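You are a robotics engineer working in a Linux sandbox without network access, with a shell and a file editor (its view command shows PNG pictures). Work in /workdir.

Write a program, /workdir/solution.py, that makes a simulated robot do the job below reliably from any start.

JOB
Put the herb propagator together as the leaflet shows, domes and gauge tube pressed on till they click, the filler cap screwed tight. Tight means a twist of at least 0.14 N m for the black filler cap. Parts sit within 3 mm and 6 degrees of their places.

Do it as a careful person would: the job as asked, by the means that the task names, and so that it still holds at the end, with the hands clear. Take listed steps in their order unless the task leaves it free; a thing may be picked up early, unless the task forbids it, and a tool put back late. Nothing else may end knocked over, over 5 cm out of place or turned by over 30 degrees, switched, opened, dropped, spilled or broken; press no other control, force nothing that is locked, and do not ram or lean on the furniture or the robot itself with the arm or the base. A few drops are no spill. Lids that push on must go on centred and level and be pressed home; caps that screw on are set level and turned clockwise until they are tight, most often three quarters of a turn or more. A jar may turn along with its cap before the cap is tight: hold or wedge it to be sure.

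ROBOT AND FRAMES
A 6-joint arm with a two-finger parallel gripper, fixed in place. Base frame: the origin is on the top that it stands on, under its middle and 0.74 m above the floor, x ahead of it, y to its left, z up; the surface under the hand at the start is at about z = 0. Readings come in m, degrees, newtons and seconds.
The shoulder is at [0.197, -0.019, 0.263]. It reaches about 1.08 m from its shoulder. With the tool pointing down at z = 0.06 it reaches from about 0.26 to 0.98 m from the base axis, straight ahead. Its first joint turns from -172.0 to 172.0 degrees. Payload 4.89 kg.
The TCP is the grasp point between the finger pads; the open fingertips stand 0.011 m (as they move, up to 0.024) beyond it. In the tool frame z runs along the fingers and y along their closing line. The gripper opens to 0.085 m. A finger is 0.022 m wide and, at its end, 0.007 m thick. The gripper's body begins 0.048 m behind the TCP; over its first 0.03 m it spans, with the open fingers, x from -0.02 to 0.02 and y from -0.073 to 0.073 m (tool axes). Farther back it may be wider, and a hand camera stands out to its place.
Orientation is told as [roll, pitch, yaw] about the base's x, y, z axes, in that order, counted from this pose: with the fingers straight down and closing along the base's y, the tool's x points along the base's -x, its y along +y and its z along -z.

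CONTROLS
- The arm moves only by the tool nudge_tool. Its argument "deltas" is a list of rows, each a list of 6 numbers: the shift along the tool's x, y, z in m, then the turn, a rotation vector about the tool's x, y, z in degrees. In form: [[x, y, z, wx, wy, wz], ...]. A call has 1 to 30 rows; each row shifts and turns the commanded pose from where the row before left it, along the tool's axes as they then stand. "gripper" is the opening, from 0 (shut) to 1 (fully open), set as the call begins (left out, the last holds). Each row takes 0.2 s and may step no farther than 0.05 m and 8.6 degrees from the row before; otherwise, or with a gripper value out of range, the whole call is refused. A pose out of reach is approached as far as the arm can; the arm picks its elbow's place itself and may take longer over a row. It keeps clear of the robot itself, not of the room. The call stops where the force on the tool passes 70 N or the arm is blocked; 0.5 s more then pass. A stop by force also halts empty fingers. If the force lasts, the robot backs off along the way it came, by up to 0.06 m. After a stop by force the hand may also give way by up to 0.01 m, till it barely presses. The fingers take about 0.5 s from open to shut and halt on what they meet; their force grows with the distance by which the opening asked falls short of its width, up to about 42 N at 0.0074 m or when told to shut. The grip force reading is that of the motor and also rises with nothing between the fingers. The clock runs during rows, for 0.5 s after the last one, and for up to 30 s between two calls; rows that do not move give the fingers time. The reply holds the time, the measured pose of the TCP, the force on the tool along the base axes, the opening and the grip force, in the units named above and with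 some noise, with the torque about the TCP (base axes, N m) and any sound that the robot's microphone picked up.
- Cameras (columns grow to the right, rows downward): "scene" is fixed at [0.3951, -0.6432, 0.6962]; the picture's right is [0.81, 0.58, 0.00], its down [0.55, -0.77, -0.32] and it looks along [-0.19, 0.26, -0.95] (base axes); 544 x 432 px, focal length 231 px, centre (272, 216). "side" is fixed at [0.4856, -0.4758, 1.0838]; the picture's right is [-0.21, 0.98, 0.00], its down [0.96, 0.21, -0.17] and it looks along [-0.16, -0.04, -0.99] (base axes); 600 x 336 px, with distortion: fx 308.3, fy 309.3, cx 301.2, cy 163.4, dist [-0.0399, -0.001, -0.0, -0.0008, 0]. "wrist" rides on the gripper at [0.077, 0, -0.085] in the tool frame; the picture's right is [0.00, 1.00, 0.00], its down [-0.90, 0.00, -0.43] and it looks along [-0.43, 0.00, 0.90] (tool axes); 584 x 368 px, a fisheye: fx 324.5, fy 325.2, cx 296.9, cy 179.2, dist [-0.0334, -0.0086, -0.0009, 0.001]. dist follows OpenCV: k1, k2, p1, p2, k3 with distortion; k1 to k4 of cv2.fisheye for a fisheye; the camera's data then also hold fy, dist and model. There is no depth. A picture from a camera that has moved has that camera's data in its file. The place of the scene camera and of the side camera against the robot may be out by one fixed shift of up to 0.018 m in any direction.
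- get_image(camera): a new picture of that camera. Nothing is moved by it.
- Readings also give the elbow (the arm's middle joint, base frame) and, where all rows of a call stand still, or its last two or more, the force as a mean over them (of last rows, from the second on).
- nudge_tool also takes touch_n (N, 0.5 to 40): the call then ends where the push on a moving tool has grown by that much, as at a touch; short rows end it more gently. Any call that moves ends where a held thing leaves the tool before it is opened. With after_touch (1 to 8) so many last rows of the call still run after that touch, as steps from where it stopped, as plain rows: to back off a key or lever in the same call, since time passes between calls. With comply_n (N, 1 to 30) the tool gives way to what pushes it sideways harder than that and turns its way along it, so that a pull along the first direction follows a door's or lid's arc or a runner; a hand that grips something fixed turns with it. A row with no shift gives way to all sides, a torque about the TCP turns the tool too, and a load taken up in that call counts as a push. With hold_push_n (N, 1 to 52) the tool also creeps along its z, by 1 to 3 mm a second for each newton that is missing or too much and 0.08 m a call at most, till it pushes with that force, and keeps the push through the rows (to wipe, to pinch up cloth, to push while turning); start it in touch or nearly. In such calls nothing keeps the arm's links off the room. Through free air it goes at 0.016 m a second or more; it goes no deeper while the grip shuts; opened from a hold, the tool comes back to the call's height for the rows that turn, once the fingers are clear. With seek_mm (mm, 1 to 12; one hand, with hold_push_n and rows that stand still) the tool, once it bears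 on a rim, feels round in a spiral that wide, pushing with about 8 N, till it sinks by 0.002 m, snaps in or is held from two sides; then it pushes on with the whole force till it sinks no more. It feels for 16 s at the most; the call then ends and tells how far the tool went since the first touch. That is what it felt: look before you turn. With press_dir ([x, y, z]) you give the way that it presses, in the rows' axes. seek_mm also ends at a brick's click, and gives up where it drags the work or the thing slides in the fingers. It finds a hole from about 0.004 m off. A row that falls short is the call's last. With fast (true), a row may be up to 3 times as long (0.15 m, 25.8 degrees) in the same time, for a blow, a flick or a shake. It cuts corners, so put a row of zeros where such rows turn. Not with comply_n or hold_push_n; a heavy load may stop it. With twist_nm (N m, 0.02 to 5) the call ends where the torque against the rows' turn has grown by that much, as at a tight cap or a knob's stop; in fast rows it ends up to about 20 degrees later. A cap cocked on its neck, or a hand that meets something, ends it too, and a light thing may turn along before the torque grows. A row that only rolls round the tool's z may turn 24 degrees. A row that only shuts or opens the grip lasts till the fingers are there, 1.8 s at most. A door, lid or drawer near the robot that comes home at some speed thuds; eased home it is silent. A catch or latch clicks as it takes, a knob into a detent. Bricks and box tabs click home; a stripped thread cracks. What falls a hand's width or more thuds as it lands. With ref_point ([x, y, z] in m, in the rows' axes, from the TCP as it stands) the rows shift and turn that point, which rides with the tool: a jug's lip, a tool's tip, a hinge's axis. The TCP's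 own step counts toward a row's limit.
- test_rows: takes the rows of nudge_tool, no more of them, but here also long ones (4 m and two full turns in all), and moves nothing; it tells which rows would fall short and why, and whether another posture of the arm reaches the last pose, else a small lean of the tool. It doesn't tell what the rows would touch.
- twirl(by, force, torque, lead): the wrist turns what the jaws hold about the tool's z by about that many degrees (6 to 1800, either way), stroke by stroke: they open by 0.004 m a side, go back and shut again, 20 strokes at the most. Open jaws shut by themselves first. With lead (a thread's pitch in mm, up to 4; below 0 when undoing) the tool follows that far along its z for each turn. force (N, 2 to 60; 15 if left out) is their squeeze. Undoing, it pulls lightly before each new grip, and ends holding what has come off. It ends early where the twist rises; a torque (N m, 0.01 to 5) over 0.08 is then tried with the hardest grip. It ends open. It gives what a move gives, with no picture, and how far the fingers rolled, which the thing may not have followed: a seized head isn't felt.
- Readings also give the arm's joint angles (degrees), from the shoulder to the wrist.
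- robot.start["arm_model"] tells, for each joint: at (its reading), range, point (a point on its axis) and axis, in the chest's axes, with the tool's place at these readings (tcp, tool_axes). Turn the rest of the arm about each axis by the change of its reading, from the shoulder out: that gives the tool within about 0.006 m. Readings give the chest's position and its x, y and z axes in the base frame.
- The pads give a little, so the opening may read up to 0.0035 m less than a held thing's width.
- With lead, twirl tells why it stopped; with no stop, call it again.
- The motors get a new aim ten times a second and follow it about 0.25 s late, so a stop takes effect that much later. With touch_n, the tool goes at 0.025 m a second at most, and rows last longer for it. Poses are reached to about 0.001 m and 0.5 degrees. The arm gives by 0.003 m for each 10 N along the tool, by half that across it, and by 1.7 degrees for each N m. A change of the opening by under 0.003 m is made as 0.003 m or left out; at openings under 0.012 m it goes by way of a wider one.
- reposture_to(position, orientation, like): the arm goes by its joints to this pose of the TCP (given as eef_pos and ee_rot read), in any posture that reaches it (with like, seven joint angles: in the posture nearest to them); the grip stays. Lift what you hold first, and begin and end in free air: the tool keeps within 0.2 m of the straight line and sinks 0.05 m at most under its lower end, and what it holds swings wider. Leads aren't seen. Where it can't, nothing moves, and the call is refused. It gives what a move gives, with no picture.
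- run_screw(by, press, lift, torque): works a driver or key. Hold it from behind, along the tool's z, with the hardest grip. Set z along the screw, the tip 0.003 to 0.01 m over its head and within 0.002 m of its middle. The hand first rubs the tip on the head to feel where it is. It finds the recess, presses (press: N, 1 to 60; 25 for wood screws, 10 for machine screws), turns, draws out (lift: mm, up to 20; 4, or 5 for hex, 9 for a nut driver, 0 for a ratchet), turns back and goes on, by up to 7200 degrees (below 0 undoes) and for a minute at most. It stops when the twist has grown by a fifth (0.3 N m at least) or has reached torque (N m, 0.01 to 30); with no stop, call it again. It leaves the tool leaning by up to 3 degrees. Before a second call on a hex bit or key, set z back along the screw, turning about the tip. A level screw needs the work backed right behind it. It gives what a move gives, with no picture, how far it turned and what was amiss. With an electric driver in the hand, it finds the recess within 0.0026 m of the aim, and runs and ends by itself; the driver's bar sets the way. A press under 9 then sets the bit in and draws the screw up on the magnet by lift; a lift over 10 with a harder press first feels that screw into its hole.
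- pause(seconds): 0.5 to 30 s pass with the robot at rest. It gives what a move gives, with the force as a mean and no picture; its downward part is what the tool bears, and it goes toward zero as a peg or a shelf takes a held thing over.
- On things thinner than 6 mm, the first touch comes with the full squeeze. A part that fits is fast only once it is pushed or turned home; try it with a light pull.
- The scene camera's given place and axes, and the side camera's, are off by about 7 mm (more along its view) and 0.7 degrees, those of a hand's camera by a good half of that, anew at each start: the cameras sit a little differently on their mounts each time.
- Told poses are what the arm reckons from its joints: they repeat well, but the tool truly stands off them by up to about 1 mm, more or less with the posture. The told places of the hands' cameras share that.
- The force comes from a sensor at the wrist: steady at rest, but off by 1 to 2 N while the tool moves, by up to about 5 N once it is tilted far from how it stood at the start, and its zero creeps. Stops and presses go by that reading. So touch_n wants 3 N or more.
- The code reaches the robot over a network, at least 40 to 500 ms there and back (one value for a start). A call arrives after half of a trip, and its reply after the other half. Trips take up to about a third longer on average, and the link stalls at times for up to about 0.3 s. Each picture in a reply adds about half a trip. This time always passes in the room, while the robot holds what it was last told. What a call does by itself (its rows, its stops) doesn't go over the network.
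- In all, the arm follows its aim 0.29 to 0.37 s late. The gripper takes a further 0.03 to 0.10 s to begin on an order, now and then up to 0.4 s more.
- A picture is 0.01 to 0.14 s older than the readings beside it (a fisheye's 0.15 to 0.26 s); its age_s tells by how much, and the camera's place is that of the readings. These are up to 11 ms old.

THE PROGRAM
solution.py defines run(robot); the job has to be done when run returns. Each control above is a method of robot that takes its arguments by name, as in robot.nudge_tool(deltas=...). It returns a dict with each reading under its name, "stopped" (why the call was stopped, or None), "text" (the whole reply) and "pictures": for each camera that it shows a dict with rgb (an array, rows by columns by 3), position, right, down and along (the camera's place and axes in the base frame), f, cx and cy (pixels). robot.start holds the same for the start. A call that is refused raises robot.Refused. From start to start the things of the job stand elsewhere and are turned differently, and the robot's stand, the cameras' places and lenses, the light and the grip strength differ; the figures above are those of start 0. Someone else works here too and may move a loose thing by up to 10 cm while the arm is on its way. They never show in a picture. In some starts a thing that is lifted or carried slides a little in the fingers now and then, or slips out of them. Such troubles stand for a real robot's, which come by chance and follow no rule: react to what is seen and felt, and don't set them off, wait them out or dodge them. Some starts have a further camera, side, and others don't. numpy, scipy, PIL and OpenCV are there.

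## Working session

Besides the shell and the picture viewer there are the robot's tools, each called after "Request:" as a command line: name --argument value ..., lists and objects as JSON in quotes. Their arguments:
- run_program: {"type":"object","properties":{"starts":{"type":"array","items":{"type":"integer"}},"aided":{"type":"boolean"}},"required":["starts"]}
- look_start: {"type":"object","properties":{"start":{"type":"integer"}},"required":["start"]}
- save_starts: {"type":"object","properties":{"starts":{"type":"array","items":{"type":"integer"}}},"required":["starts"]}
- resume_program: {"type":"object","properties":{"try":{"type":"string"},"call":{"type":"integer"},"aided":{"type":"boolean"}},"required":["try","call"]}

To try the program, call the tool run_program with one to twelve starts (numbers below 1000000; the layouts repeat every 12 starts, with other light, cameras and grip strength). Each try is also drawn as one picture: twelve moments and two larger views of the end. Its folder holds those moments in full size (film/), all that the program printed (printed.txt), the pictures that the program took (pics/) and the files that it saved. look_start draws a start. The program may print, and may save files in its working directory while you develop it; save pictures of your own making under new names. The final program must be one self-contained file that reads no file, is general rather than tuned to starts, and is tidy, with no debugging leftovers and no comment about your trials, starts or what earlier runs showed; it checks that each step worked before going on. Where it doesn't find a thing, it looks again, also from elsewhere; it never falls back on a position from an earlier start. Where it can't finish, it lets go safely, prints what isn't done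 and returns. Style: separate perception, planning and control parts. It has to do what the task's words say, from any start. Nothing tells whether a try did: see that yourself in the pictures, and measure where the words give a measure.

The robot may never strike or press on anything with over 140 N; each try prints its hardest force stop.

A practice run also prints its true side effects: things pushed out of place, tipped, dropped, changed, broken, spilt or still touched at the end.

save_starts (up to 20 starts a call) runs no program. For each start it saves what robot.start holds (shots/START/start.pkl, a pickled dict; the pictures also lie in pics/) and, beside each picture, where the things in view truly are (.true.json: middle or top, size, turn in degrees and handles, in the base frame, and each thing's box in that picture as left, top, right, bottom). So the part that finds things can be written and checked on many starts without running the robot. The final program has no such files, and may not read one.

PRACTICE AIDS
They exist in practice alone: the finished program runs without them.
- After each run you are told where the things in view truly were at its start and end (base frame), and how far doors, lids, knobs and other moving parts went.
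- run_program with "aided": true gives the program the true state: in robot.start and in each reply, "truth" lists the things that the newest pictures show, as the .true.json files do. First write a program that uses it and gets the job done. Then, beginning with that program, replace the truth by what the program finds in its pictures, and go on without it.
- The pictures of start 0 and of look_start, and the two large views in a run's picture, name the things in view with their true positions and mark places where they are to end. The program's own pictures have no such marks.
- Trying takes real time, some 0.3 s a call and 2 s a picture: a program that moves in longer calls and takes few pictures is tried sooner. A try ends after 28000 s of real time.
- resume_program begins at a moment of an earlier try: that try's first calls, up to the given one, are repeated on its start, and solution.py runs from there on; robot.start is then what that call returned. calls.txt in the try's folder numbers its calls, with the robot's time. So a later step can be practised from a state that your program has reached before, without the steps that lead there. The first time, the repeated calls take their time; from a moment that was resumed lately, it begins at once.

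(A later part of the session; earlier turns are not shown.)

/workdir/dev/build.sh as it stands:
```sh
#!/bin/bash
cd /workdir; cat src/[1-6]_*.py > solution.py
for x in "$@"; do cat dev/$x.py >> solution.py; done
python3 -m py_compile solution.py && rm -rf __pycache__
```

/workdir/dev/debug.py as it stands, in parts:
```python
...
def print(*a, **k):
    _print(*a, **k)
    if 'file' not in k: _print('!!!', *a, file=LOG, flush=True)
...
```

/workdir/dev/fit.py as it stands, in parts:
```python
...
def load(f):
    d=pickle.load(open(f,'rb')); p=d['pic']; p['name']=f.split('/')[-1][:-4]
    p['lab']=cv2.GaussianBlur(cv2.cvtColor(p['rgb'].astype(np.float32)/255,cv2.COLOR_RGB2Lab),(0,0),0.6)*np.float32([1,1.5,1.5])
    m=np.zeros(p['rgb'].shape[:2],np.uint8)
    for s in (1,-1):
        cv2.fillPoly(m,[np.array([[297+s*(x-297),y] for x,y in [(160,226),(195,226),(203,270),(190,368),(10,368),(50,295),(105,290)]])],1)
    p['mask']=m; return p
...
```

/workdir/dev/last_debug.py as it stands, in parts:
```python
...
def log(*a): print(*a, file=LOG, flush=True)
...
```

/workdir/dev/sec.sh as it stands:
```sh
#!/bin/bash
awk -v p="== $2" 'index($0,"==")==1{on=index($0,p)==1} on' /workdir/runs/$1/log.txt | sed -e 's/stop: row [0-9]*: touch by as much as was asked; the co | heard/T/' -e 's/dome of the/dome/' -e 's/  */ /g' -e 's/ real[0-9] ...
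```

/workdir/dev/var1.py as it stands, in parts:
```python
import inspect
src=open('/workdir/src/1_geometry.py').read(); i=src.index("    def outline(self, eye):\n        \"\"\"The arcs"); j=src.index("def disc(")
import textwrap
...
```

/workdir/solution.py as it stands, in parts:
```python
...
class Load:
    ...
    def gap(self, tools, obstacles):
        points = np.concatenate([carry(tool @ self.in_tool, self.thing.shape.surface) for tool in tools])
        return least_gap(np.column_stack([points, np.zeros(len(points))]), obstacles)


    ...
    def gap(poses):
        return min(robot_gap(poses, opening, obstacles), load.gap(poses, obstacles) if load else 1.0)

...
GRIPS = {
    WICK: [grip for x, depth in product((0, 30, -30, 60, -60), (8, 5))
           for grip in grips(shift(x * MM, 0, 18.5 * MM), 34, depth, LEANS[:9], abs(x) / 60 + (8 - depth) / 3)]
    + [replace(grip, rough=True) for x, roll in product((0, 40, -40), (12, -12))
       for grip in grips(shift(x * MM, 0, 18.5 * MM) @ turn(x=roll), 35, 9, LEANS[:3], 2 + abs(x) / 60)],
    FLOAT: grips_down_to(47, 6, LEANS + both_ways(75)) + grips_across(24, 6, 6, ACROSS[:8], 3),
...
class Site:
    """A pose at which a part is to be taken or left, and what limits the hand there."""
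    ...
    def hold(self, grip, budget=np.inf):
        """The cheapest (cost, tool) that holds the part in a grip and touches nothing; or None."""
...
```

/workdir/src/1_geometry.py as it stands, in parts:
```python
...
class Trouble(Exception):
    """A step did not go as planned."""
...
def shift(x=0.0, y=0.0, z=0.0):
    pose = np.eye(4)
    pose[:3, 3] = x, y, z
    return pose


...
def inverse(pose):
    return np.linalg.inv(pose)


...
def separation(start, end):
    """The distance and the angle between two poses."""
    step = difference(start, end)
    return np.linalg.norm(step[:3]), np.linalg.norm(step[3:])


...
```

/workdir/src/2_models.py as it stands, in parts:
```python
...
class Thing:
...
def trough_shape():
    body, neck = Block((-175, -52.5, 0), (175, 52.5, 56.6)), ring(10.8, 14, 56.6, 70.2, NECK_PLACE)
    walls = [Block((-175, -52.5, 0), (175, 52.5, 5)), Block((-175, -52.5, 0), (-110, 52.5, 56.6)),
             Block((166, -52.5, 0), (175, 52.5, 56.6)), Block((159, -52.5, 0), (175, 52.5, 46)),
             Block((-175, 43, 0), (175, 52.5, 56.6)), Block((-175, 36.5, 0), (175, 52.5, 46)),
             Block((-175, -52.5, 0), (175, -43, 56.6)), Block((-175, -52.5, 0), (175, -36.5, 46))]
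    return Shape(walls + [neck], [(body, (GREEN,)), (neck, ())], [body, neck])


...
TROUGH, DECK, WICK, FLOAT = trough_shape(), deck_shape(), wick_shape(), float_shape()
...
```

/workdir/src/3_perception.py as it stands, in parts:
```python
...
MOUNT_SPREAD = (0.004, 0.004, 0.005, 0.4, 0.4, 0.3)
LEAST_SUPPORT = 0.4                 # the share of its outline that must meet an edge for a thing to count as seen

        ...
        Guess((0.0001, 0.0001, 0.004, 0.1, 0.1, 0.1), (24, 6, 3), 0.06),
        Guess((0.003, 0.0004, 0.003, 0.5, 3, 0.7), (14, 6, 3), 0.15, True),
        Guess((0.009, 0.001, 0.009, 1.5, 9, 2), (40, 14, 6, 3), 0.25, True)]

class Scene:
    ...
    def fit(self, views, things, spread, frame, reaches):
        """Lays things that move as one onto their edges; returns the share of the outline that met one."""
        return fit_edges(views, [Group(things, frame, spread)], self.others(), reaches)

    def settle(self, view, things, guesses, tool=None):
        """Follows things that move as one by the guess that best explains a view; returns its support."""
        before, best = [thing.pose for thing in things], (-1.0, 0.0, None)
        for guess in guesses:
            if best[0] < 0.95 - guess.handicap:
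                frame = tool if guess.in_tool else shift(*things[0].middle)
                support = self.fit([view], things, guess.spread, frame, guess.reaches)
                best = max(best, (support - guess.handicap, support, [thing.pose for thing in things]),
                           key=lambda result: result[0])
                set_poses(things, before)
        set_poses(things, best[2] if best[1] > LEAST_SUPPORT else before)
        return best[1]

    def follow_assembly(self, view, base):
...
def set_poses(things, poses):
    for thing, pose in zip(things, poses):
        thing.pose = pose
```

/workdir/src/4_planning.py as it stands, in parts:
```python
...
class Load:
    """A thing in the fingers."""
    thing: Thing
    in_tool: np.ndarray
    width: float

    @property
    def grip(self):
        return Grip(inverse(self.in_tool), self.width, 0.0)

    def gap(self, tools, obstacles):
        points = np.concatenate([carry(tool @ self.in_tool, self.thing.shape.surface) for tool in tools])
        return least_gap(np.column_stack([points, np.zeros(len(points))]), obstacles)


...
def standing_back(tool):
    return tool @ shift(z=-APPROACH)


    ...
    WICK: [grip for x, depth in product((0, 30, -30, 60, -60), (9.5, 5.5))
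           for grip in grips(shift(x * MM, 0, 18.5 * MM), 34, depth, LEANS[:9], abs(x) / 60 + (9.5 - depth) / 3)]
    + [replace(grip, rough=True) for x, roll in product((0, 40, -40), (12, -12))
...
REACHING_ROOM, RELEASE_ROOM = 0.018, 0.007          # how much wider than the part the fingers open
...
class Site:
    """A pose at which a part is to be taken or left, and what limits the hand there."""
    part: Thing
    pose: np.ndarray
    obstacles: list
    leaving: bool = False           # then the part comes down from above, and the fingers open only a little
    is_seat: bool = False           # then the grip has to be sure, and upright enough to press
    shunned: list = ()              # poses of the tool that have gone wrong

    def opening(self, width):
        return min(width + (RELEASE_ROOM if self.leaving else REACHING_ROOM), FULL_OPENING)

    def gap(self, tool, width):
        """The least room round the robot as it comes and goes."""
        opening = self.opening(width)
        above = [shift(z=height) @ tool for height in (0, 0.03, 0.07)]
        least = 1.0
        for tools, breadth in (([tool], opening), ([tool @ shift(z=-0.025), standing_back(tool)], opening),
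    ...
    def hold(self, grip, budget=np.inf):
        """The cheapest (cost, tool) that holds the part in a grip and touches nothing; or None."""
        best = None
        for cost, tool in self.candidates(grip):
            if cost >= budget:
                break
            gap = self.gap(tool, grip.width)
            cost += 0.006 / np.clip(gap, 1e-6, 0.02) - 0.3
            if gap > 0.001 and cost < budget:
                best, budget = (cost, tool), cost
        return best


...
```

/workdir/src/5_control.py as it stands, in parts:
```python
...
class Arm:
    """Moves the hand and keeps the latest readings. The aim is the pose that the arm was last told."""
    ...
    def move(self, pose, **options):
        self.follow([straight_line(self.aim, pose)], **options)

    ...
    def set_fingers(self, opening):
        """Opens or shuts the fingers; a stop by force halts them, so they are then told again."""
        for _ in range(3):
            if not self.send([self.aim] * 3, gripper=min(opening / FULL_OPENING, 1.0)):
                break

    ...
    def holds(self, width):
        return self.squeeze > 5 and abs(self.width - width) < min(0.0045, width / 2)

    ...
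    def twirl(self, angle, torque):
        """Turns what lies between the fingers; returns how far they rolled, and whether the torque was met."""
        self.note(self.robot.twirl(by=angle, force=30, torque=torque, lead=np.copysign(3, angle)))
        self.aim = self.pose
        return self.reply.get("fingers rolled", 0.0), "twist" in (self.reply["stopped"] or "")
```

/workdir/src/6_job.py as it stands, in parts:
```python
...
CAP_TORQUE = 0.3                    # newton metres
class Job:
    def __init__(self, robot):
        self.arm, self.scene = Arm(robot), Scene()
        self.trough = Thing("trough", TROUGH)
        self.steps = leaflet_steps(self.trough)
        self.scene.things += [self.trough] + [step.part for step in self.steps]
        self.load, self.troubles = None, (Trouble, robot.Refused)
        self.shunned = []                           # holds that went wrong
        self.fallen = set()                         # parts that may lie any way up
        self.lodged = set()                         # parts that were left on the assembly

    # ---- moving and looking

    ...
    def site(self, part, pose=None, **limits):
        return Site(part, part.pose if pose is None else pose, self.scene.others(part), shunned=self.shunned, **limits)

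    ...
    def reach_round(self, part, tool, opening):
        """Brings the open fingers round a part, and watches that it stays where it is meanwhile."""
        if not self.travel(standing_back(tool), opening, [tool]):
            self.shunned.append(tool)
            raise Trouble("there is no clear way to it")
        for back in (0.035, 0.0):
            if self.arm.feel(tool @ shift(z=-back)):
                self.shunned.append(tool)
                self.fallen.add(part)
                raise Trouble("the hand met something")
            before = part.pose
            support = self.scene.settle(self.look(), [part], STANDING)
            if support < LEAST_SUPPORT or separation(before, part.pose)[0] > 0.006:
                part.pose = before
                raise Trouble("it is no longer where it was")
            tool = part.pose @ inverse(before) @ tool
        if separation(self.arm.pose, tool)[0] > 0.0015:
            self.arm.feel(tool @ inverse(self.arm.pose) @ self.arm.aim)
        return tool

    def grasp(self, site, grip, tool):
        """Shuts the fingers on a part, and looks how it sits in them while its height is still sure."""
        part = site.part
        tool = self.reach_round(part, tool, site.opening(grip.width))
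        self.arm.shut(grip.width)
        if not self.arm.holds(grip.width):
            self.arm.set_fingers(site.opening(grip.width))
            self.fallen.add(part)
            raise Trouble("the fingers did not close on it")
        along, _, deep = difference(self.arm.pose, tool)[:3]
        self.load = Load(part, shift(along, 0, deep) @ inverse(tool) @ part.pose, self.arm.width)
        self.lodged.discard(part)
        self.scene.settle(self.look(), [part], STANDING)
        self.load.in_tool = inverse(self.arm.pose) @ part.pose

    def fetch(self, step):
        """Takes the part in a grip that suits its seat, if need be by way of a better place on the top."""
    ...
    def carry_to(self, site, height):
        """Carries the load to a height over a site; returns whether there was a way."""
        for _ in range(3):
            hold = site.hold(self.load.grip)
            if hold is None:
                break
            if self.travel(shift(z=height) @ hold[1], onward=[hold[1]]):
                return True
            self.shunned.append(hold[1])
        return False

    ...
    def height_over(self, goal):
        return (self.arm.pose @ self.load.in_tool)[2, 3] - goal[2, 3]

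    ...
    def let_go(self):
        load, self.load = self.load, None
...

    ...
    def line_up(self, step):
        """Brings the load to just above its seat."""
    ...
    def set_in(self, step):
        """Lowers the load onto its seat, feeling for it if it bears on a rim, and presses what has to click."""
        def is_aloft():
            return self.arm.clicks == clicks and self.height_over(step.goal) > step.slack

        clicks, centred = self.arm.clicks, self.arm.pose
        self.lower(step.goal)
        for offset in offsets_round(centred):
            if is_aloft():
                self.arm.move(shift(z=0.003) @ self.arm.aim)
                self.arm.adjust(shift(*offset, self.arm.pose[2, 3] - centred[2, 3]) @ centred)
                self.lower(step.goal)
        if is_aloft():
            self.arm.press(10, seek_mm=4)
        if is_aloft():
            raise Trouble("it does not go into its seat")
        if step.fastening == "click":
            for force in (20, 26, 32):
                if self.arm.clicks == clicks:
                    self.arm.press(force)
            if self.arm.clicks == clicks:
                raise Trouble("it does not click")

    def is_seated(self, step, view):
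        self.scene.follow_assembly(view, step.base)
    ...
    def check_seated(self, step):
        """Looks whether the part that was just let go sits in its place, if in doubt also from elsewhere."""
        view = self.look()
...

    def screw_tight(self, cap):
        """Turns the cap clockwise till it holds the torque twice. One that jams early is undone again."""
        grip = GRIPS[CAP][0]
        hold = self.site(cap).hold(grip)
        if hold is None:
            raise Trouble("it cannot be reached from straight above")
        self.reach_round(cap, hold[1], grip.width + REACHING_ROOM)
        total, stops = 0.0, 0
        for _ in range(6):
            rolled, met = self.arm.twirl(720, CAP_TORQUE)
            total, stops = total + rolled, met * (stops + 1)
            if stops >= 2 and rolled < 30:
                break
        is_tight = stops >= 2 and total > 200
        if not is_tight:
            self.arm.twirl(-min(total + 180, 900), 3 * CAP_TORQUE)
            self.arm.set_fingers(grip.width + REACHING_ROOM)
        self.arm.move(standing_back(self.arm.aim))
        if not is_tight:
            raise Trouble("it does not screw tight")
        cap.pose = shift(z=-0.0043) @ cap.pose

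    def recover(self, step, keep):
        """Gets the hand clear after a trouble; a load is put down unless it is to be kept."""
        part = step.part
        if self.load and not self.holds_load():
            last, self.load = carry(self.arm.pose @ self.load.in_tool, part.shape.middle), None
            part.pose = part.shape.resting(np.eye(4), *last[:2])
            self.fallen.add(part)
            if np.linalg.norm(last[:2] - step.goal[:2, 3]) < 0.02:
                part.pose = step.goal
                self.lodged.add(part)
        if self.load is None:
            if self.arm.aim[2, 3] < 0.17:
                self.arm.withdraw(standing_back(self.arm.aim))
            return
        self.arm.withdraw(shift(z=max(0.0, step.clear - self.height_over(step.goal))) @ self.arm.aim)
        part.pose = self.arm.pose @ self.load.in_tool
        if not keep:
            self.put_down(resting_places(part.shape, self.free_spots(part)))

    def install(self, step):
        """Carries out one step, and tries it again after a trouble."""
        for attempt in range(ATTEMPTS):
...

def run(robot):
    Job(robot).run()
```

```bash
cd /workdir && cat > dev/edit.py <<'E'
def sub(path, old, new, count=1):
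    s=open(path).read(); assert s.count(old)>=1, (path, old); open(path,'w').write(s.replace(old,new,count))
G='/workdir/src/1_geometry.py'; M='/workdir/src/2_models.py'; C='/workdir/src/5_control.py'; J='/workdir/src/6_job.py'; P='/workdir/src/3_perception.py'; L='/workdir/src/4_planning.py'
E
PYTHONPATH=dev python3 - <<'E'
from edit import *
sub(P,'(14, 6, 3), 0.15, True)','(14, 6, 3), 0.2, True)')
sub(P,'(40, 14, 6, 3), 0.25, True)','(40, 14, 6, 3), 0.3, True)')
sub(P,'''        """Follows things that move as one by the guess that best explains a view; returns its support."""
        before, best = [thing.pose for thing in things], (-1.0, 0.0, None)
        for guess in guesses:
            if best[0] < 0.95 - guess.handicap:
                frame = tool if guess.in_tool else shift(*things[0].middle)
                support = self.fit([view], things, guess.spread, frame, guess.reaches)
                best = max(best, (support - guess.handicap, support, [thing.pose for thing in things]),
                           key=lambda result: result[0])
                set_poses(things, before)
        set_poses(things, best[2] if best[1] > LEAST_SUPPORT else before)
        return best[1]
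''','''        """Follows things that move as one by the guess that best explains a view; returns its rating."""
        before, best, poses = [thing.pose for thing in things], -1.0, None
        for guess in guesses:
            if best < 0.95 - guess.handicap:
                frame = tool if guess.in_tool else shift(*things[0].middle)
                rating = self.fit([view], things, guess.spread, frame, guess.reaches) - guess.handicap
                if rating > best:
                    best, poses = rating, [thing.pose for thing in things]
                set_poses(things, before)
        set_poses(things, poses if best > LEAST_SUPPORT else before)
        return best
''')
sub(P,'LEAST_SUPPORT = 0.4  ','LEAST_SUPPORT = 0.37 ')
sub(J,'''            if support < LEAST_SUPPORT or separation(before, part.pose)[0] > 0.006:
                part.pose = before
''','''            if support < LEAST_SUPPORT / 2 or separation(before, part.pose)[0] > 0.006:
                part.pose = before
                self.shunned.append(tool)
''')
sub(J,'''        def is_aloft():
            return self.arm.clicks == clicks and self.height_over(step.goal) > step.slack

        clicks, centred = self.arm.clicks, self.arm.pose
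''','''        def is_aloft():
            heights.append(self.height_over(step.goal))
            has_sunk = heights[-1] < min(step.slack + 0.002, max(heights) - 0.0022)
            return self.arm.clicks == clicks and heights[-1] > step.slack and not has_sunk

        clicks, centred, heights = self.arm.clicks, self.arm.pose, []
''')
sub(J,'''                raise Trouble("it does not click")
''','''                raise Trouble("it does not click")
            self.fastened.add(step.part)
''')
sub(J,'''        self.lodged = set()                         # parts that were left on the assembly
''','''        self.lodged = set()                         # parts that were left on the assembly
        self.fastened = set()                       # parts that have clicked or been screwed tight
''')
sub(J,'''        if not is_tight:
            self.arm.twirl(-min(total + 180, 900), 3 * CAP_TORQUE)
            self.arm.set_fingers(grip.width + REACHING_ROOM)
        self.arm.move(standing_back(self.arm.aim))
        if not is_tight:
            raise Trouble("it does not screw tight")
        cap.pose = shift(z=-0.0043) @ cap.pose
''','''        if is_tight:
            self.fastened.add(cap)
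            cap.pose = shift(z=-0.0043) @ cap.pose
        else:
            self.arm.twirl(-min(total + 180, 900), 3 * CAP_TORQUE)
            self.arm.set_fingers(grip.width + REACHING_ROOM)
        self.arm.move(standing_back(self.arm.aim))
        if not is_tight:
            raise Trouble("it does not screw tight")
''')
sub(J,'''                if self.load is None:
                    self.fetch(step)
                self.line_up(step)
                self.set_in(step)
                self.lodged.add(step.part)
                self.let_go()
                self.check_seated(step)
                if step.fastening == "screw":
                    self.screw_tight(step.part)
                self.scene.assembly[step.part] = step.base
''','''                if step.part not in self.fastened:
                    self.fit(step)
                self.scene.assembly[step.part] = step.base
''')
sub(J,'''    def recover(self, step, keep):
''','''    def fit(self, step):
        if self.load is None:
            self.fetch(step)
        self.line_up(step)
        self.set_in(step)
        self.lodged.add(step.part)
        self.let_go()
        self.check_seated(step)
        if step.fastening == "screw":
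            self.screw_tight(step.part)

    def recover(self, step, keep):
''')
sub(J,'''        self.load.in_tool = inverse(self.arm.pose) @ part.pose

    def fetch''','''        self.load.in_tool = self.load.as_taken = inverse(self.arm.pose) @ part.pose

    def fetch''')
sub(J,'''        part.pose = self.arm.pose @ self.load.in_tool
        if not keep:''','''        self.load.in_tool = self.load.as_taken
        part.pose = self.arm.pose @ self.load.in_tool
        if not keep:''')
sub(L,'''    width: float

    @property
    def grip(self):''','''    width: float
    as_taken: np.ndarray = None     # its pose in the tool before it was lifted

    @property
    def grip(self):''')
E
dev/build.sh debug && sed -i 's/^def run(robot):/def run(robot):/' solution.py; cat dev/feas.py | head -30; timeout 500 python3 dev/feas.py 0 2>&1 | tail -14
```

```text
exec(open('dev/lib.py').read())
def plan_route(*a): return next(routes(*a),None)
def show(a,b,tr):
    g,tool=tr; pl=b.hold(g)[1]; p=a.part
    ok=plan_route(tool,shift(z=.05)@pl,g.width,a.obstacles,Load(p,inverse(tool)@a.pose,g.width)) is not None
    return '#%d %d°%.0f>%d°%.0f%s'%(GRIPS[p.shape].index(g),round(lean(tool@TOOL_DOWN)),1000*a.gap(tool,g.width),round(lean(pl@TOOL_DOWN)),1000*b.gap(pl,g.width),'' if ok else ' NOROUTE')
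for l in map(int,sys.argv[1:]):
    sc,steps=layout(l); out='%2d'%l; t=time.time(); s={7:19}.get(l,l)
    P0=np.array([x.part.middle[:2] for x in steps]); bareness=lambda pl,sp,r: float(np.linalg.norm(P0-sp,axis=1).min()<.15); home=shift(*steps[0].base.middle[:2],.25)@turn(z=heading(steps[0].base.middle))@TOOL_DOWN
    for st in steps:
        p=st.part; ob=sc.others(p); a,b=Site(p,p.pose,ob),Site(p,st.goal,ob,True,True); tr=plan_transfer(a,b); out+=' | '+p.name[:4]
        v=next((v for v in islice(viewpoints(p.middle,.2,home,ob),12) if plan_route(home,v,.085,sc.others())),None)
        if v is None: out+=' NOVIEW'
        if tr is None:
            so=plan_stopover(a,b,list(islice(free_spots([],p.middle,p.shape.radius+.04,ob),0,36,4)))
            if so is None: out+=' NONE(p%d,g%d)'%(sum(bool(a.hold(g)) for g in GRIPS[p.shape]),sum(bool(b.hold(g)) for g in GRIPS[p.shape]))
            else:
                c=replace(a,pose=so.pose); tr=plan_transfer(a,so); out+=show(a,so,tr)+' VIA '+show(c,b,plan_transfer(c,b))
        else: out+=show(a,b,tr)
        if tr and plan_route(home,standing_back(tr[1]),min(.085,tr[0].width+.018),sc.others()) is None: out+=' NOWAYTOPICK'
        p.pose=st.goal
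    print(out,'%.0fs'%(time.time()-t))
 0 | wick#0 0°9>0°1 | floa#0 0°21>0°15 | pot #1 0°7>0°26 | gaug#13 0°4>0°4 VIA #8 45°5>45°12 | fill#0 0°5>0°4 | oran#1 10°9>10°3 | yell#5 30°21>30°3 | blue#0 0°26>0°2 | dome#0 0°37>0°23 | dome#0 0°37>0°22 | dome#4 20°9>20°28 9s
```

```bash
cd /workdir && cat > /tmp/a.py <<'E'
import sys; sys.path.insert(0,'/workdir')
from solution import *
tr=Thing('t',TROUGH,shift(0.5,-0.1)); w=Thing('w',WICK,tr.pose@shift(z=0.0058))
s=Site(w,w.pose,[tr],True,True)
for i,g in enumerate(GRIPS[WICK][:20]):
    if i in (0,1,9): 
        h=s.hold(g); print(i,g.cost,h and (round(h[0],2),round(1000*s.gap(h[1],g.width),2),round(h[1][2,3]*1000,1)))
E
dev/build.sh; python3 /tmp/a.py; sed -i 's/Block((-175, 43, 0), (175, 52.5, 56.6))/Block((-175, 44.5, 0), (175, 52.5, 56.6))/; s/Block((-175, -52.5, 0), (175, -43, 56.6))/Block((-175, -52.5, 0), (175, -44.5, 56.6))/' src/2_models.py; dev/build.sh; python3 /tmp/a.py
```

```text
0 0.0 (np.float64(4.67), np.float64(1.21), np.float64(38.2))
1 0.0 None
9 1.3333333333333333 (np.float64(3.99), np.float64(2.05), np.float64(42.2))
0 0.0 (np.float64(3.96), np.float64(1.41), np.float64(38.2))
1 0.0 None
9 1.3333333333333333 (np.float64(3.99), np.float64(2.05), np.float64(42.2))
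```

```bash
cd /workdir && PYTHONPATH=dev python3 - <<'E'
from edit import *
sub(L,'''    shunned: list = ()              # poses of the tool that have gone wrong
''','''    shunned: list = ()              # poses of the tool that have gone wrong
    margin: float = 0.001           # the least room round the robot
''')
sub(L,'if gap > 0.001 and cost < budget:','if gap > self.margin and cost < budget:')
sub(J,'hold = site.hold(self.load.grip)','hold = replace(site, margin=0.0).hold(self.load.grip)')
sub(L,'abs(x) / 60 + (9.5 - depth) / 3)','abs(x) / 60 + (9.5 - depth) / 2)')
E
dev/build.sh debug
```

```text
(no output)
```

Request:
run_program --starts '[36,44,25,39,41,43]' --aided true

```text
start 36: the program ran to its end; ended at 819 s after 395 calls; force stops 0; side effects: none; picture: runs/027_start36/film.png
truly, at the start (base frame, m): green herb trough middle [0.265, -0.516, 0.035], turned 87.0 degrees; felt wick bar middle [0.228, -0.814, 0.009], turned 167.0 degrees; red float middle [0.124, -0.383, 0.034], turned 24.0 degrees; cream pot deck middle [0.117, -0.559, 0.01], turned 90.0 degrees; orange basil pot middle [0.008, -0.771, 0.033], turned 15.0 degrees; yellow thyme pot middle [0.285, -0.979, 0.033], turned 28.0 degrees; blue mint pot middle [0.462, -0.504, 0.033], turned -136.0 degrees; clear dome middle [0.195, -0.145, 0.031], turned 65.0 degrees; clear dome middle [0.455, -0.356, 0.031], turned -132.0 degrees; clear dome middle [0.262, -0.253, 0.031], turned -21.0 degrees; clear gauge tube middle [0.156, -0.321, 0.013], turned 154.0 degrees; black filler cap middle [0.32, -0.159, 0.008], turned 34.0 degrees; herb propagator leaflet middle [-0.065, -0.505, 0.133], turned 92.0 degrees
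truly, at the end (base frame, m): green herb trough middle [0.265, -0.516, 0.035], turned 87.0 degrees; felt wick bar middle [0.265, -0.516, 0.015], turned 87.0 degrees; red float middle [0.271, -0.381, 0.04], turned 37.0 degrees; cream pot deck middle [0.267, -0.487, 0.056], turned 87.0 degrees; orange basil pot middle [0.262, -0.587, 0.058], turned -48.0 degrees; yellow thyme pot middle [0.265, -0.516, 0.058], turned 11.0 degrees; blue mint pot middle [0.269, -0.443, 0.058], turned -155.0 degrees; clear dome middle [0.269, -0.443, 0.103], turned 32.0 degrees; clear dome middle [0.262, -0.587, 0.103], turned -151.0 degrees; clear dome middle [0.265, -0.516, 0.103], turned -24.0 degrees; clear gauge tube middle [0.272, -0.381, 0.076], turned 73.0 degrees; black filler cap middle [0.258, -0.656, 0.065], turned -159.0 degrees; herb propagator leaflet middle [-0.065, -0.505, 0.133], turned 92.0 degrees
The propagator is put together.

start 44: the program ran to its end; ended at 779 s after 434 calls; force stops 0; side effects: none; picture: runs/027_start44/film.png
truly, at the start (base frame, m): green herb trough middle [0.215, -0.536, 0.035], turned 136.0 degrees; felt wick bar middle [0.36, -0.844, 0.009], turned 98.0 degrees; red float middle [0.198, -0.279, 0.034], turned 39.0 degrees; cream pot deck middle [0.102, -0.605, 0.01], turned 129.0 degrees; orange basil pot middle [0.415, -0.456, 0.033], turned -106.0 degrees; yellow thyme pot middle [0.415, -0.723, 0.033], turned -28.0 degrees; blue mint pot middle [0.499, -0.606, 0.033], turned 159.0 degrees; clear dome middle [-0.142, -0.274, 0.031], turned -43.0 degrees; clear dome middle [0.038, -0.346, 0.031], turned -152.0 degrees; clear dome middle [0.296, -0.39, 0.031], turned -135.0 degrees; clear gauge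 tube middle [-0.053, -0.461, 0.013], turned -92.0 degrees; black filler cap middle [-0.047, -0.316, 0.008], turned 166.0 degrees; herb propagator leaflet middle [-0.082, -0.678, 0.133], turned 132.0 degrees
truly, at the end (base frame, m): green herb trough middle [0.216, -0.535, 0.035], turned 136.0 degrees; felt wick bar middle [0.216, -0.535, 0.015], turned 136.0 degrees; red float middle [0.118, -0.443, 0.04], turned 86.0 degrees; cream pot deck middle [0.194, -0.516, 0.056], turned 136.0 degrees; orange basil pot middle [0.267, -0.586, 0.058], turned -135.0 degrees; yellow thyme pot middle [0.215, -0.536, 0.058], turned -42.0 degrees; blue mint pot middle [0.162, -0.486, 0.058], turned 130.0 degrees; clear dome middle [0.162, -0.486, 0.103], turned -27.0 degrees; clear dome middle [0.215, -0.536, 0.103], turned 163.0 degrees; clear dome middle [0.267, -0.586, 0.103], turned -149.0 degrees; clear gauge tube middle [0.117, -0.443, 0.076], turned -119.0 degrees; black filler cap middle [0.318, -0.632, 0.065], turned 73.0 degrees; herb propagator leaflet middle [-0.082, -0.678, 0.133], turned 132.0 degrees
The propagator is put together.

start 25: the program ran to its end; ended at 856 s after 497 calls; force stops 0; side effects: none; picture: runs/027_start25/film.png
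truly, at the start (base frame, m): green herb trough middle [0.569, -0.219, 0.035], turned 179.0 degrees; felt wick bar middle [0.874, -0.411, 0.009], turned -84.0 degrees; red float middle [0.247, -0.036, 0.034], turned 143.0 degrees; cream pot deck middle [0.594, -0.361, 0.01], turned -9.0 degrees; orange basil pot middle [0.736, 0.019, 0.033], turned 166.0 degrees; yellow thyme pot middle [0.583, -0.036, 0.033], turned 55.0 degrees; blue mint pot middle [0.808, -0.243, 0.033], turned -23.0 degrees; clear dome middle [0.303, -0.215, 0.031], turned 91.0 degrees; clear dome middle [0.204, -0.202, 0.031], turned -34.0 degrees; clear dome middle [0.176, -0.371, 0.031], turned 80.0 degrees; clear gauge tube middle [0.342, -0.333, 0.013], turned -75.0 degrees; black filler cap middle [0.328, -0.137, 0.008], turned -74.0 degrees; herb propagator leaflet middle [0.52, -0.563, 0.133], turned -180.0 degrees
truly, at the end (base frame, m): green herb trough middle [0.569, -0.218, 0.035], turned 179.0 degrees; felt wick bar middle [0.568, -0.218, 0.015], turned -1.0 degrees; red float middle [0.433, -0.217, 0.04], turned -149.0 degrees; cream pot deck middle [0.539, -0.219, 0.056], turned 179.0 degrees; orange basil pot middle [0.64, -0.221, 0.058], turned 150.0 degrees; yellow thyme pot middle [0.568, -0.219, 0.058], turned 39.0 degrees; blue mint pot middle [0.495, -0.219, 0.058], turned -31.0 degrees; clear dome middle [0.568, -0.219, 0.103], turned 120.0 degrees; clear dome middle [0.64, -0.221, 0.103], turned 49.0 degrees; clear dome middle [0.495, -0.219, 0.103], turned 129.0 degrees; clear gauge tube middle [0.433, -0.218, 0.076], turned 119.0 degrees; black filler cap middle [0.709, -0.22, 0.065], turned 79.0 degrees; herb propagator leaflet middle [0.52, -0.563, 0.133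], turned -180.0 degrees
wick bar: it does not sit in its place
wick bar: it cannot be gripped where it lies
float: it is not to be made out in the fingers
float: it is not to be made out in the fingers
dome of the orange pot: the arm stopped on its way (stopped in row 7: the held thing left the tool; the commanded pose is now the measured one)
The propagator is put together.

start 39: the program ran to its end; ended at 786 s after 381 calls; force stops 0; side effects: none; picture: runs/027_start39/film.png
truly, at the start (base frame, m): green herb trough middle [0.394, -0.462, 0.035], turned 172.0 degrees; felt wick bar middle [0.276, -0.853, 0.009], turned -163.0 degrees; red float middle [0.342, -0.167, 0.034], turned -95.0 degrees; cream pot deck middle [0.132, -0.387, 0.01], turned -82.0 degrees; orange basil pot middle [0.154, -0.707, 0.033], turned -4.0 degrees; yellow thyme pot middle [0.376, -0.715, 0.033], turned -101.0 degrees; blue mint pot middle [0.311, -0.604, 0.033], turned 123.0 degrees; clear dome middle [0.3, -0.073, 0.031], turned 144.0 degrees; clear dome middle [0.481, -0.321, 0.031], turned -126.0 degrees; clear dome middle [0.382, -0.306, 0.031], turned 120.0 degrees; clear gauge tube middle [0.282, -0.183, 0.013], turned -6.0 degrees; black filler cap middle [0.243, -0.323, 0.008], turned 35.0 degrees
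truly, at the end (base frame, m): green herb trough middle [0.394, -0.461, 0.035], turned 172.0 degrees; felt wick bar middle [0.394, -0.46, 0.015], turned -7.0 degrees; red float middle [0.261, -0.443, 0.04], turned -132.0 degrees; cream pot deck middle [0.367, -0.456, 0.056], turned 172.0 degrees; orange basil pot middle [0.468, -0.47, 0.058], turned 18.0 degrees; yellow thyme pot middle [0.395, -0.459, 0.058], turned -95.0 degrees; blue mint pot middle [0.324, -0.451, 0.058], turned 131.0 degrees; clear dome middle [0.324, -0.451, 0.103], turned 77.0 degrees; clear dome middle [0.468, -0.47, 0.103], turned -148.0 degrees; clear dome middle [0.395, -0.459, 0.103], turned 113.0 degrees; clear gauge tube middle [0.262, -0.442, 0.076], turned 96.0 degrees; black filler cap middle [0.533, -0.479, 0.065], turned -122.0 degrees; herb propagator leaflet middle [-0.064, -0.47, 0.133], turned 90.0 degrees
The propagator is put together.

start 41: the program ran to its end; ended at 747 s after 421 calls; force stops 0; side effects: none; picture: runs/027_start41/film.png
truly, at the start (base frame, m): green herb trough middle [0.4, -0.625, 0.035], turned 148.0 degrees; felt wick bar middle [0.058, -0.869, 0.009], turned 38.0 degrees; red float middle [0.348, -0.427, 0.034], turned -82.0 degrees; cream pot deck middle [0.127, -0.522, 0.01], turned -103.0 degrees; orange basil pot middle [0.347, -0.818, 0.033], turned -28.0 degrees; yellow thyme pot middle [0.459, -0.928, 0.033], turned 46.0 degrees; blue mint pot middle [0.247, -0.879, 0.033], turned -38.0 degrees; clear dome middle [0.146, -0.289, 0.031], turned -43.0 degrees; clear dome middle [0.446, -0.415, 0.031], turned -172.0 degrees; clear dome middle [0.429, -0.326, 0.031], turned 107.0 degrees; clear gauge tube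 middle [0.49, -0.135, 0.013], turned 23.0 degrees; black filler cap middle [0.237, -0.404, 0.008], turned -18.0 degrees; herb propagator leaflet middle [-0.063, -0.483, 0.133], turned 89.0 degrees
truly, at the end (base frame, m): green herb trough middle [0.399, -0.623, 0.035], turned 148.0 degrees; felt wick bar middle [0.399, -0.622, 0.015], turned 148.0 degrees; red float middle [0.285, -0.551, 0.04], turned -38.0 degrees; cream pot deck middle [0.376, -0.609, 0.056], turned 148.0 degrees; orange basil pot middle [0.461, -0.663, 0.058], turned -15.0 degrees; yellow thyme pot middle [0.4, -0.625, 0.058], turned 0.0 degrees; blue mint pot middle [0.339, -0.586, 0.058], turned -25.0 degrees; clear dome middle [0.339, -0.586, 0.103], turned -16.0 degrees; clear dome middle [0.461, -0.663, 0.103], turned -175.0 degrees; clear dome middle [0.4, -0.625, 0.103], turned 89.0 degrees; clear gauge tube middle [0.285, -0.553, 0.076], turned -91.0 degrees; black filler cap middle [0.518, -0.697, 0.065], turned -169.0 degrees; herb propagator leaflet middle [-0.063, -0.483, 0.133], turned 89.0 degrees
blue pot: it is no longer where it was
The propagator is put together.

start 43: the program ran to its end; ended at 737 s after 439 calls; force stops 0; side effects: none; picture: runs/027_start43/film.png
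truly, at the start (base frame, m): green herb trough middle [0.259, -0.523, 0.035], turned 91.0 degrees; felt wick bar middle [0.053, -0.847, 0.009], turned -61.0 degrees; red float middle [0.2, -0.296, 0.034], turned -106.0 degrees; cream pot deck middle [0.14, -0.52, 0.01], turned 90.0 degrees; orange basil pot middle [0.368, -0.585, 0.033], turned 84.0 degrees; yellow thyme pot middle [0.168, -0.86, 0.033], turned 111.0 degrees; blue mint pot middle [0.418, -0.852, 0.033], turned -3.0 degrees; clear dome middle [0.293, -0.247, 0.031], turned -136.0 degrees; clear dome middle [0.185, -0.171, 0.031], turned 118.0 degrees; clear dome middle [0.437, -0.393, 0.031], turned -146.0 degrees; clear gauge tube middle [0.524, -0.408, 0.013], turned -104.0 degrees; black filler cap middle [0.109, -0.306, 0.008], turned 169.0 degrees
truly, at the end (base frame, m): green herb trough middle [0.262, -0.522, 0.035], turned 91.0 degrees; felt wick bar middle [0.262, -0.522, 0.015], turned -89.0 degrees; red float middle [0.259, -0.386, 0.04], turned -105.0 degrees; cream pot deck middle [0.261, -0.493, 0.056], turned 91.0 degrees; orange basil pot middle [0.262, -0.594, 0.058], turned 29.0 degrees; yellow thyme pot middle [0.262, -0.523, 0.058], turned 112.0 degrees; blue mint pot middle [0.26, -0.449, 0.058], turned -20.0 degrees; clear dome middle [0.262, -0.523, 0.103], turned -150.0 degrees; clear dome middle [0.26, -0.449, 0.103], turned 59.0 degrees; clear dome middle [0.262, -0.594, 0.103], turned -173.0 degrees; clear gauge tube middle [0.259, -0.387, 0.076], turned -46.0 degrees; black filler cap middle [0.265, -0.662, 0.065], turned -9.0 degrees; herb propagator leaflet middle [-0.048, -0.51, 0.133], turned 96.0 degrees
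wick bar: it does not go into its seat
gauge tube: it is not to be made out in the fingers
The propagator is put together.
```

```bash
cd /workdir && cat > dev/dig.sh <<'E'
#!/bin/bash
# dig.sh runs... : bearing heights, presses and troubles per part
for r in "$@"; do echo -n "$(basename $r): "; grep "^==\|bears\|press\|!!!" $r/log.txt | sed -e 's/ call.*//' -e 's/    bears at //' -e 's/    press \([0-9]*\) .*/P\1/' -e 's/== dome of the \(.\).*/|d\1/' -e 's/== \(...\).*/|\1/' -e 's/!!! [^:]*: \(.\{0,30\}\).*/[\1]/' -e 's/!!! The prop.*/OK/' -e '/P20/d' | tr '\n' ' ' | cut -c1-700; echo; done
E
chmod +x dev/dig.sh; dev/dig.sh runs/027*; dev/sec.sh 027_start25 wick | grep -v "^ T\|^ stop" | tail -32
```

```text
027_start25: |wic 1.2 [it does not sit in its place] [it cannot be gripped where it ] -0.1 |flo [it is not to be made out in th] [it is not to be made out in th] 0.1 -0.1 |pot -0.4 |gau 0.5 1.5 |fil -0.4 |ora 0.1 |yel 0.3 |blu 0.6 |do [the arm stopped on its way (st] 1.0 |dy 0.6 |db 4.6 4.4 4.7 4.6 4.6 4.8 3.7 3.9 P10 OK 

027_start36: |wic -0.1 |flo 0.0 |pot -0.1 |gau -0.4 10.8 10.8 10.9 2.0 |fil 0.1 |ora 0.3 |yel 0.7 |blu 1.2 |do 1.3 |dy 1.2 |db 0.1 OK 

027_start39: |wic 0.6 |flo 0.2 |pot 8.0 1.0 |gau 0.4 1.7 |fil -0.0 |ora 0.6 |yel 0.1 |blu 0.2 |do 1.2 |dy 4.2 1.7 |db 2.2 OK 

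027_start41: |wic 2.3 5.1 3.3 5.7 4.3 5.2 4.9 4.0 P10 |flo 1.6 |pot 0.4 |gau -2.5 1.2 |fil -0.1 |ora 0.1 |yel 0.6 |blu [it is no longer where it was] -0.1 |do 1.4 |dy 2.0 |db 1.1 OK 

027_start43: |wic 0.7 2.6 5.7 8.0 6.3 8.8 4.8 7.2 8.6     stop: row 12: it sank and bears again, or is held f | heard None (261.7 -522.4 42.4 | h89.5 lean0.4) [0.8, -0.7, 1.3] w32.5 P10 [it does not go into its seat] 1.4 |flo 0.2 |pot -0.3 |gau [it is not to be made out in th] 7.4 5.8 |fil -0.3 |ora 0.3 |yel 0.8 |blu -0.9 |do 1.2 |dy 1.1 |db 1.7 OK 

027_start44: |wic 0.5 |flo 0.9 |pot -0.0 |gau 0.2 8.3 9.1 8.3 0.5 |fil 9.2 9.1 0.9 |ora 0.4 |yel 0.2 |blu 0.3 |do 1.8 |dy 1.8 |db 0.0 1.7 OK 

 fit wick bar 1 0.65/0.94 >0.82 -3.4 -0.1 -0.1 err[-0.8 -0.2 -2.9] tilt2
 look 16 (565.2 -201.1 130.0 | h89.8 lean0.2) call 52 t97
 fit trough 1 0.96 >0.96 0.2 -0.0 0.0 err[-0.2 -0.1 0.1] tilt0
 fit wick bar 1 0.65/0.79 >0.67 -3.1 -1.7 0.6 err[-0.3 -1.8 -2.9] tilt2
!!! wick bar: it does not sit in its place
 look 17 (565.3 -202.4 130.6 | h89.8 lean0.2) call 56 t104
 fit trough 1 0.96 >0.96 0.1 0.1 -0.0 err[-0.1 -0.0 0.1] tilt0
 fit wick bar 1 0.79/0.79 >0.79 0.0 0.1 0.0 0.0 0.0 -0.1 err[-0.2 -1.7 -2.9] tilt2
!!! wick bar: it cannot be gripped where it lies
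 look 18 (565.8 -202.7 130.5 | h89.8 lean0.2) call 60 t112
 fit trough 1 0.96 >0.96 0.0 -0.0 0.0 err[-0.1 -0.0 0.1] tilt0
 fit wick bar 1 0.79/0.79 >0.79 0.0 0.1 0.0 0.0 0.0 0.1 err[-0.2 -1.6 -2.9] tilt2
 grasp wick bar 63 (625.8 -220.9 42.2 | h179.7 lean0.0) gap1.1
 look 19 (625.8 -221.4 77.4 | h179.7 lean0.2) call 64 t119
 fit wick bar 1 0.67/0.89 >0.77 0.1 1.6 -0.7 err[-0.1 0.0 -2.9] tilt2
 look 20 (625.3 -221.2 42.5 | h179.2 lean0.2) call 66 t122
 fit wick bar 1 0.80/0.80 >0.80 -0.0 -0.2 0.0 err[-0.1 -0.2 -2.9] tilt2
 look 21 (625.3 -221.0 42.8 | h179.1 lean0.2) call 69 t125
 fit wick bar 1 0.74/0.71 >0.74 0.2 -0.1 0.0 err[-0.0 -0.1 -2.7] tilt2
 width 32.0
 look 22 (627.6 -220.6 113.1 | h179.2 lean0.2) call 72 t128
 INHAND wick bar moved(tool) [ 0.3 -0.1 -2.4] tilt 1 vs 0 w32.0
 fit wick bar 1 0.79/0.79 >0.79 0.0 -0.0 0.2 0.0 -0.0 -0.0 err[0.3 0.1 -2.2] tilt1
 fit trough 1 0.94 >0.94 -0.1 0.1 -0.0 err[-0.2 0.1 0.1] tilt0
 look 23 (628.3 -219.6 52.5 | h179.2 lean0.1) call 78 t137
 INHAND wick bar moved(tool) [ 0. -0.1 -2.1] tilt 1 vs 0 w32.0
 fit wick bar 1 0.82/0.79 >0.82 -0.0 -0.0 -0.1 0.0 0.0 -0.0 err[0.0 0.1 -2.0] tilt1
 fit trough 1 0.87 >0.87 -0.0 -0.3 -0.0 err[-0.2 -0.1 0.1] tilt0
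 bears at -0.1
 look 24 (628.4 -220.3 122.5 | h179.2 lean0.0) call 86 t151
 fit trough 1 0.91 >0.91 -0.2 0.3 -0.0 err[-0.4 0.1 0.1] tilt0
 fit wick bar 1 0.91 >0.91 -0.2 -0.4 0.0 err[-0.6 -0.3 0.0] tilt0
```

```bash
cd /workdir && dev/sec.sh 027_start25 wick | grep -v "^ T\|^ stop" | head -24; dev/sec.sh 027_start41 wick | grep -v "^ T\|^ stop\|bears" | head -26;  dev/sec.sh 027_start43 wick | grep -v "^ T\|^ stop\|bears" | head -50
```

```text
== wick bar call 25
 look 9 (854.0 -410.7 124.3 | h-179.9 lean0.1) call 27 t58
 search wick bar 0.69 (871.3 -411.8 0.0 | h96.3 lean0.0) err[-2.7 -0.8 0.3] tilt0 0.2s
 fit blue pot 1 0.80/0.80 >0.80 -0.2 -0.0 0.0 err[-0.6 0.4 0.0] tilt0
 grasp wick bar 0 (871.3 -411.8 32.4 | h96.3 lean0.0) gap9.0
 look 10 (871.0 -412.0 67.5 | h96.4 lean0.2) call 31 t65
 fit wick bar 1 0.93 >0.93 1.8 -0.2 -0.1 err[-0.9 -1.0 0.3] tilt0
 look 11 (873.2 -412.3 32.3 | h96.4 lean0.2) call 33 t68
 fit wick bar 1 0.90 >0.90 0.3 -0.2 0.0 err[-0.6 -1.1 0.3] tilt0
 look 12 (873.2 -412.3 32.6 | h96.4 lean0.2) call 36 t71
 fit wick bar 1 0.86 >0.86 -0.4 -0.2 -0.1 err[-0.3 -1.4 0.3] tilt0
 width 34.0
 look 13 (568.4 -218.1 107.9 | h179.0 lean0.2) call 39 t76
 INHAND wick bar moved(tool) [0.5 0.5 4.5] tilt 0 vs 0 w32.0
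 fit wick bar 1 0.35/0.54/0.88 >0.68 1.8 0.2 -3.6 0.1 -0.7 0.1 err[2.3 -0.3 0.9] tilt0
 fit trough 1 0.88 >0.88 0.1 -0.1 -0.0 err[-0.4 0.1 0.1] tilt0
 look 14 (567.1 -218.7 52.4 | h179.0 lean0.7) call 45 t85
 INHAND wick bar moved(tool) [0.8 0.2 4.1] tilt 1 vs 1 w32.0
 fit wick bar 1 0.73/0.83 >0.77 -0.0 0.0 -2.7 -0.0 0.0 -0.0 err[2.6 0.1 -2.3] tilt1
 fit trough 1 0.87 >0.87 -0.0 -0.1 -0.0 err[-0.4 -0.0 0.1] tilt0
 bears at 1.2
 look 15 (568.7 -219.2 125.9 | h179.0 lean1.1) call 49 t93
 fit trough 1 0.87 >0.87 0.0 -0.1 0.0 err[-0.4 -0.1 0.1] tilt0
 fit wick bar 1 0.65/0.94 >0.82 -3.4 -0.1 -0.1 err[-0.8 -0.2 -2.9] tilt2
== wick bar call 25
 look 9 (42.2 -856.5 124.6 | h150.0 lean0.1) call 27 t55
 search wick bar 0.67 (57.4 -867.8 0.0 | h36.9 lean0.0) err[-0.6 1.2 0.3] tilt0 1.0s
 grasp wick bar 0 (57.4 -867.8 32.4 | h36.9 lean0.0) gap9.0
 look 10 (57.8 -867.6 67.6 | h36.8 lean0.2) call 31 t63
 fit wick bar 1 0.93 >0.93 0.1 -0.8 0.6 err[-0.5 0.4 0.3] tilt0
 look 11 (57.4 -868.4 32.5 | h37.3 lean0.3) call 33 t65
 fit wick bar 1 0.92 >0.92 -0.0 0.1 0.2 err[-0.5 0.5 0.3] tilt0
 look 12 (57.4 -868.4 32.7 | h37.3 lean0.3) call 36 t69
 fit wick bar 1 0.90 >0.90 -0.4 0.5 0.1 err[-0.8 1.0 0.2] tilt0
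 width 34.0
 look 13 (399.9 -623.8 108.1 | h147.2 lean0.1) call 39 t74
 INHAND wick bar moved(tool) [-0.2 0.4 -0.3] tilt 0 vs 0 w34.0
 fit wick bar 1 0.00/0.35/0.90 >0.70 0.5 0.7 0.3 0.1 -0.4 0.0 err[0.1 0.4 -0.0] tilt0
 fit trough 1 0.90 >0.90 -0.1 -0.2 -0.1 err[-1.2 1.0 0.1] tilt0
 look 14 (398.6 -624.2 47.9 | h147.2 lean0.6) call 42 t79
 INHAND wick bar moved(tool) [-0.9 0.3 -0.6] tilt 1 vs 1 w34.0
 fit wick bar 1 0.90 >0.90 0.1 0.1 -0.0 -0.0 0.0 -0.0 err[-0.4 1.0 -0.3] tilt1
 fit trough 1 0.86 >0.86 0.2 0.3 -0.0 err[-1.0 1.3 0.1] tilt0
 press 10 {'seek_mm': 4} [ 1.1 1.9 -5. ] [-0.01, 0.35, 6.91]
 look 15 (401.5 -621.5 117.7 | h144.9 lean1.0) call 94 t181
 fit trough 1 0.92 >0.92 0.7 1.5 0.2 err[0.7 0.8 0.1] tilt0
 fit wick bar 1 0.87 >0.87 -0.4 0.3 -0.3 err[0.4 1.1 0.0] tilt0
== wick bar call 25
 look 9 (53.6 -828.8 124.3 | h90.0 lean0.3) call 27 t55
 search wick bar 0.82 (53.4 -847.7 0.0 | h118.4 lean0.0) err[0.4 -0.7 0.3] tilt0 1.0s
 fit yellow pot 1 0.74/0.72 >0.74 0.4 0.7 -0.0 err[0.3 -1.4 0.0] tilt0
 grasp wick bar 94 (57.1 -848.4 32.3 | h116.3 lean15.6) gap3.0
 look 10 (66.1 -851.4 66.3 | h116.2 lean15.4) call 31 t62
 fit wick bar 1 0.93 >0.93 0.2 -0.5 0.0 err[0.6 -1.2 0.3] tilt0
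 look 11 (57.4 -849.7 33.0 | h116.2 lean15.4) call 33 t65
 fit wick bar 1 0.91 >0.91 -0.2 -0.1 0.1 err[0.4 -1.3 0.3] tilt0
 look 12 (57.5 -849.8 33.2 | h116.2 lean15.7) call 36 t68
 fit wick bar 1 0.68/0.89 >0.77 -1.4 -0.8 -0.2 err[-0.2 -1.1 0.3] tilt0
 width 34.8
 look 13 (484.7 -232.3 124.8 | h149.9 lean0.2) call 44 t86
 search wick bar 0.71 (500.9 -240.7 0.0 | h-0.5 lean0.0) err[0.9 -0.7 0.3] tilt0 0.3s
 fit dome orange pot 1 0.77/0.78 >0.77 0.2 0.6 -0.0 err[0.2 -1.0 0.0] tilt0
 grasp wick bar 0 (500.9 -240.7 32.4 | h179.5 lean0.0) gap9.0
 look 14 (500.6 -239.9 67.6 | h179.2 lean0.1) call 48 t92
 fit wick bar 1 0.93 >0.93 0.4 -0.5 -0.1 err[1.3 -1.2 0.3] tilt0
 look 15 (501.0 -240.5 32.1 | h179.2 lean0.1) call 50 t94
 fit wick bar 1 0.92 >0.92 0.0 0.2 -0.0 err[1.3 -1.0 0.3] tilt0
 look 16 (501.0 -240.5 32.2 | h179.2 lean0.2) call 53 t98
 fit wick bar 1 0.90 >0.90 0.0 0.1 0.1 err[1.3 -0.3 0.3] tilt0
 width 34.0
 look 17 (259.5 -522.9 108.0 | h90.9 lean0.3) call 56 t102
 INHAND wick bar moved(tool) [ 1.2 -0.5 0.1] tilt 1 vs 0 w34.0
 fit wick bar 1 0.89 >0.89 0.1 0.0 0.0 -0.0 0.0 -0.0 err[0.6 -1.2 0.1] tilt1
 fit trough 1 0.90 >0.90 -0.2 -0.0 0.0 err[0.6 -1.2 0.1] tilt0
 look 18 (258.8 -523.9 47.4 | h90.9 lean0.3) call 62 t111
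 INHAND wick bar moved(tool) [ 1.2 -0. -0.5] tilt 0 vs 0 w34.0
 fit wick bar 1 0.63/0.57/0.90 >0.70 0.4 -0.1 -0.2 -0.4 -0.2 -0.1 err[0.5 -1.4 -0.7] tilt0
 fit trough 1 0.45/0.62 >0.50 0.3 0.0 0.5 err[1.0 -1.1 0.1] tilt0
 press 10 {'seek_mm': 4} [ 1. 2.4 -4.4] [1.06, -0.14, 7.03]
!!! wick bar: it does not go into its seat
 look 19 (259.8 -524.4 108.0 | h91.3 lean0.3) call 119 t201
 INHAND wick bar moved(tool) [1.6 0.1 4.1] tilt 1 vs 0 w32.5
 fit wick bar 1 0.41/0.23/0.90 >0.70 0.1 -0.0 -4.2 -0.1 -0.0 0.8 err[-0.0 -1.6 -0.2] tilt1
 fit trough 1 0.53/0.90 >0.78 2.0 0.1 -0.4 err[-0.0 -2.1 0.1] tilt0
 look 20 (262.1 -524.2 52.3 | h89.9 lean0.1) call 125 t210
 INHAND wick bar moved(tool) [ 1.5 -0.2 4.3] tilt 0 vs 0 w32.5
 fit wick bar 1 0.75/0.75 >0.75 0.1 0.0 0.1 0.0 0.0 0.0 err[0.3 -1.6 0.2] tilt0
 fit trough 1 0.69/0.66 >0.69 0.2 0.0 0.1 err[0.1 -2.1 0.1] tilt0
 look 21 (262.1 -523.5 123.6 | h90.4 lean0.4) call 133 t223
 fit trough 1 0.93 >0.93 -0.0 0.3 -0.1 err[0.1 -1.8 0.1] tilt0
 fit wick bar 1 0.93 >0.93 0.1 0.2 -0.1 err[0.2 -1.5 0.0] tilt0
```

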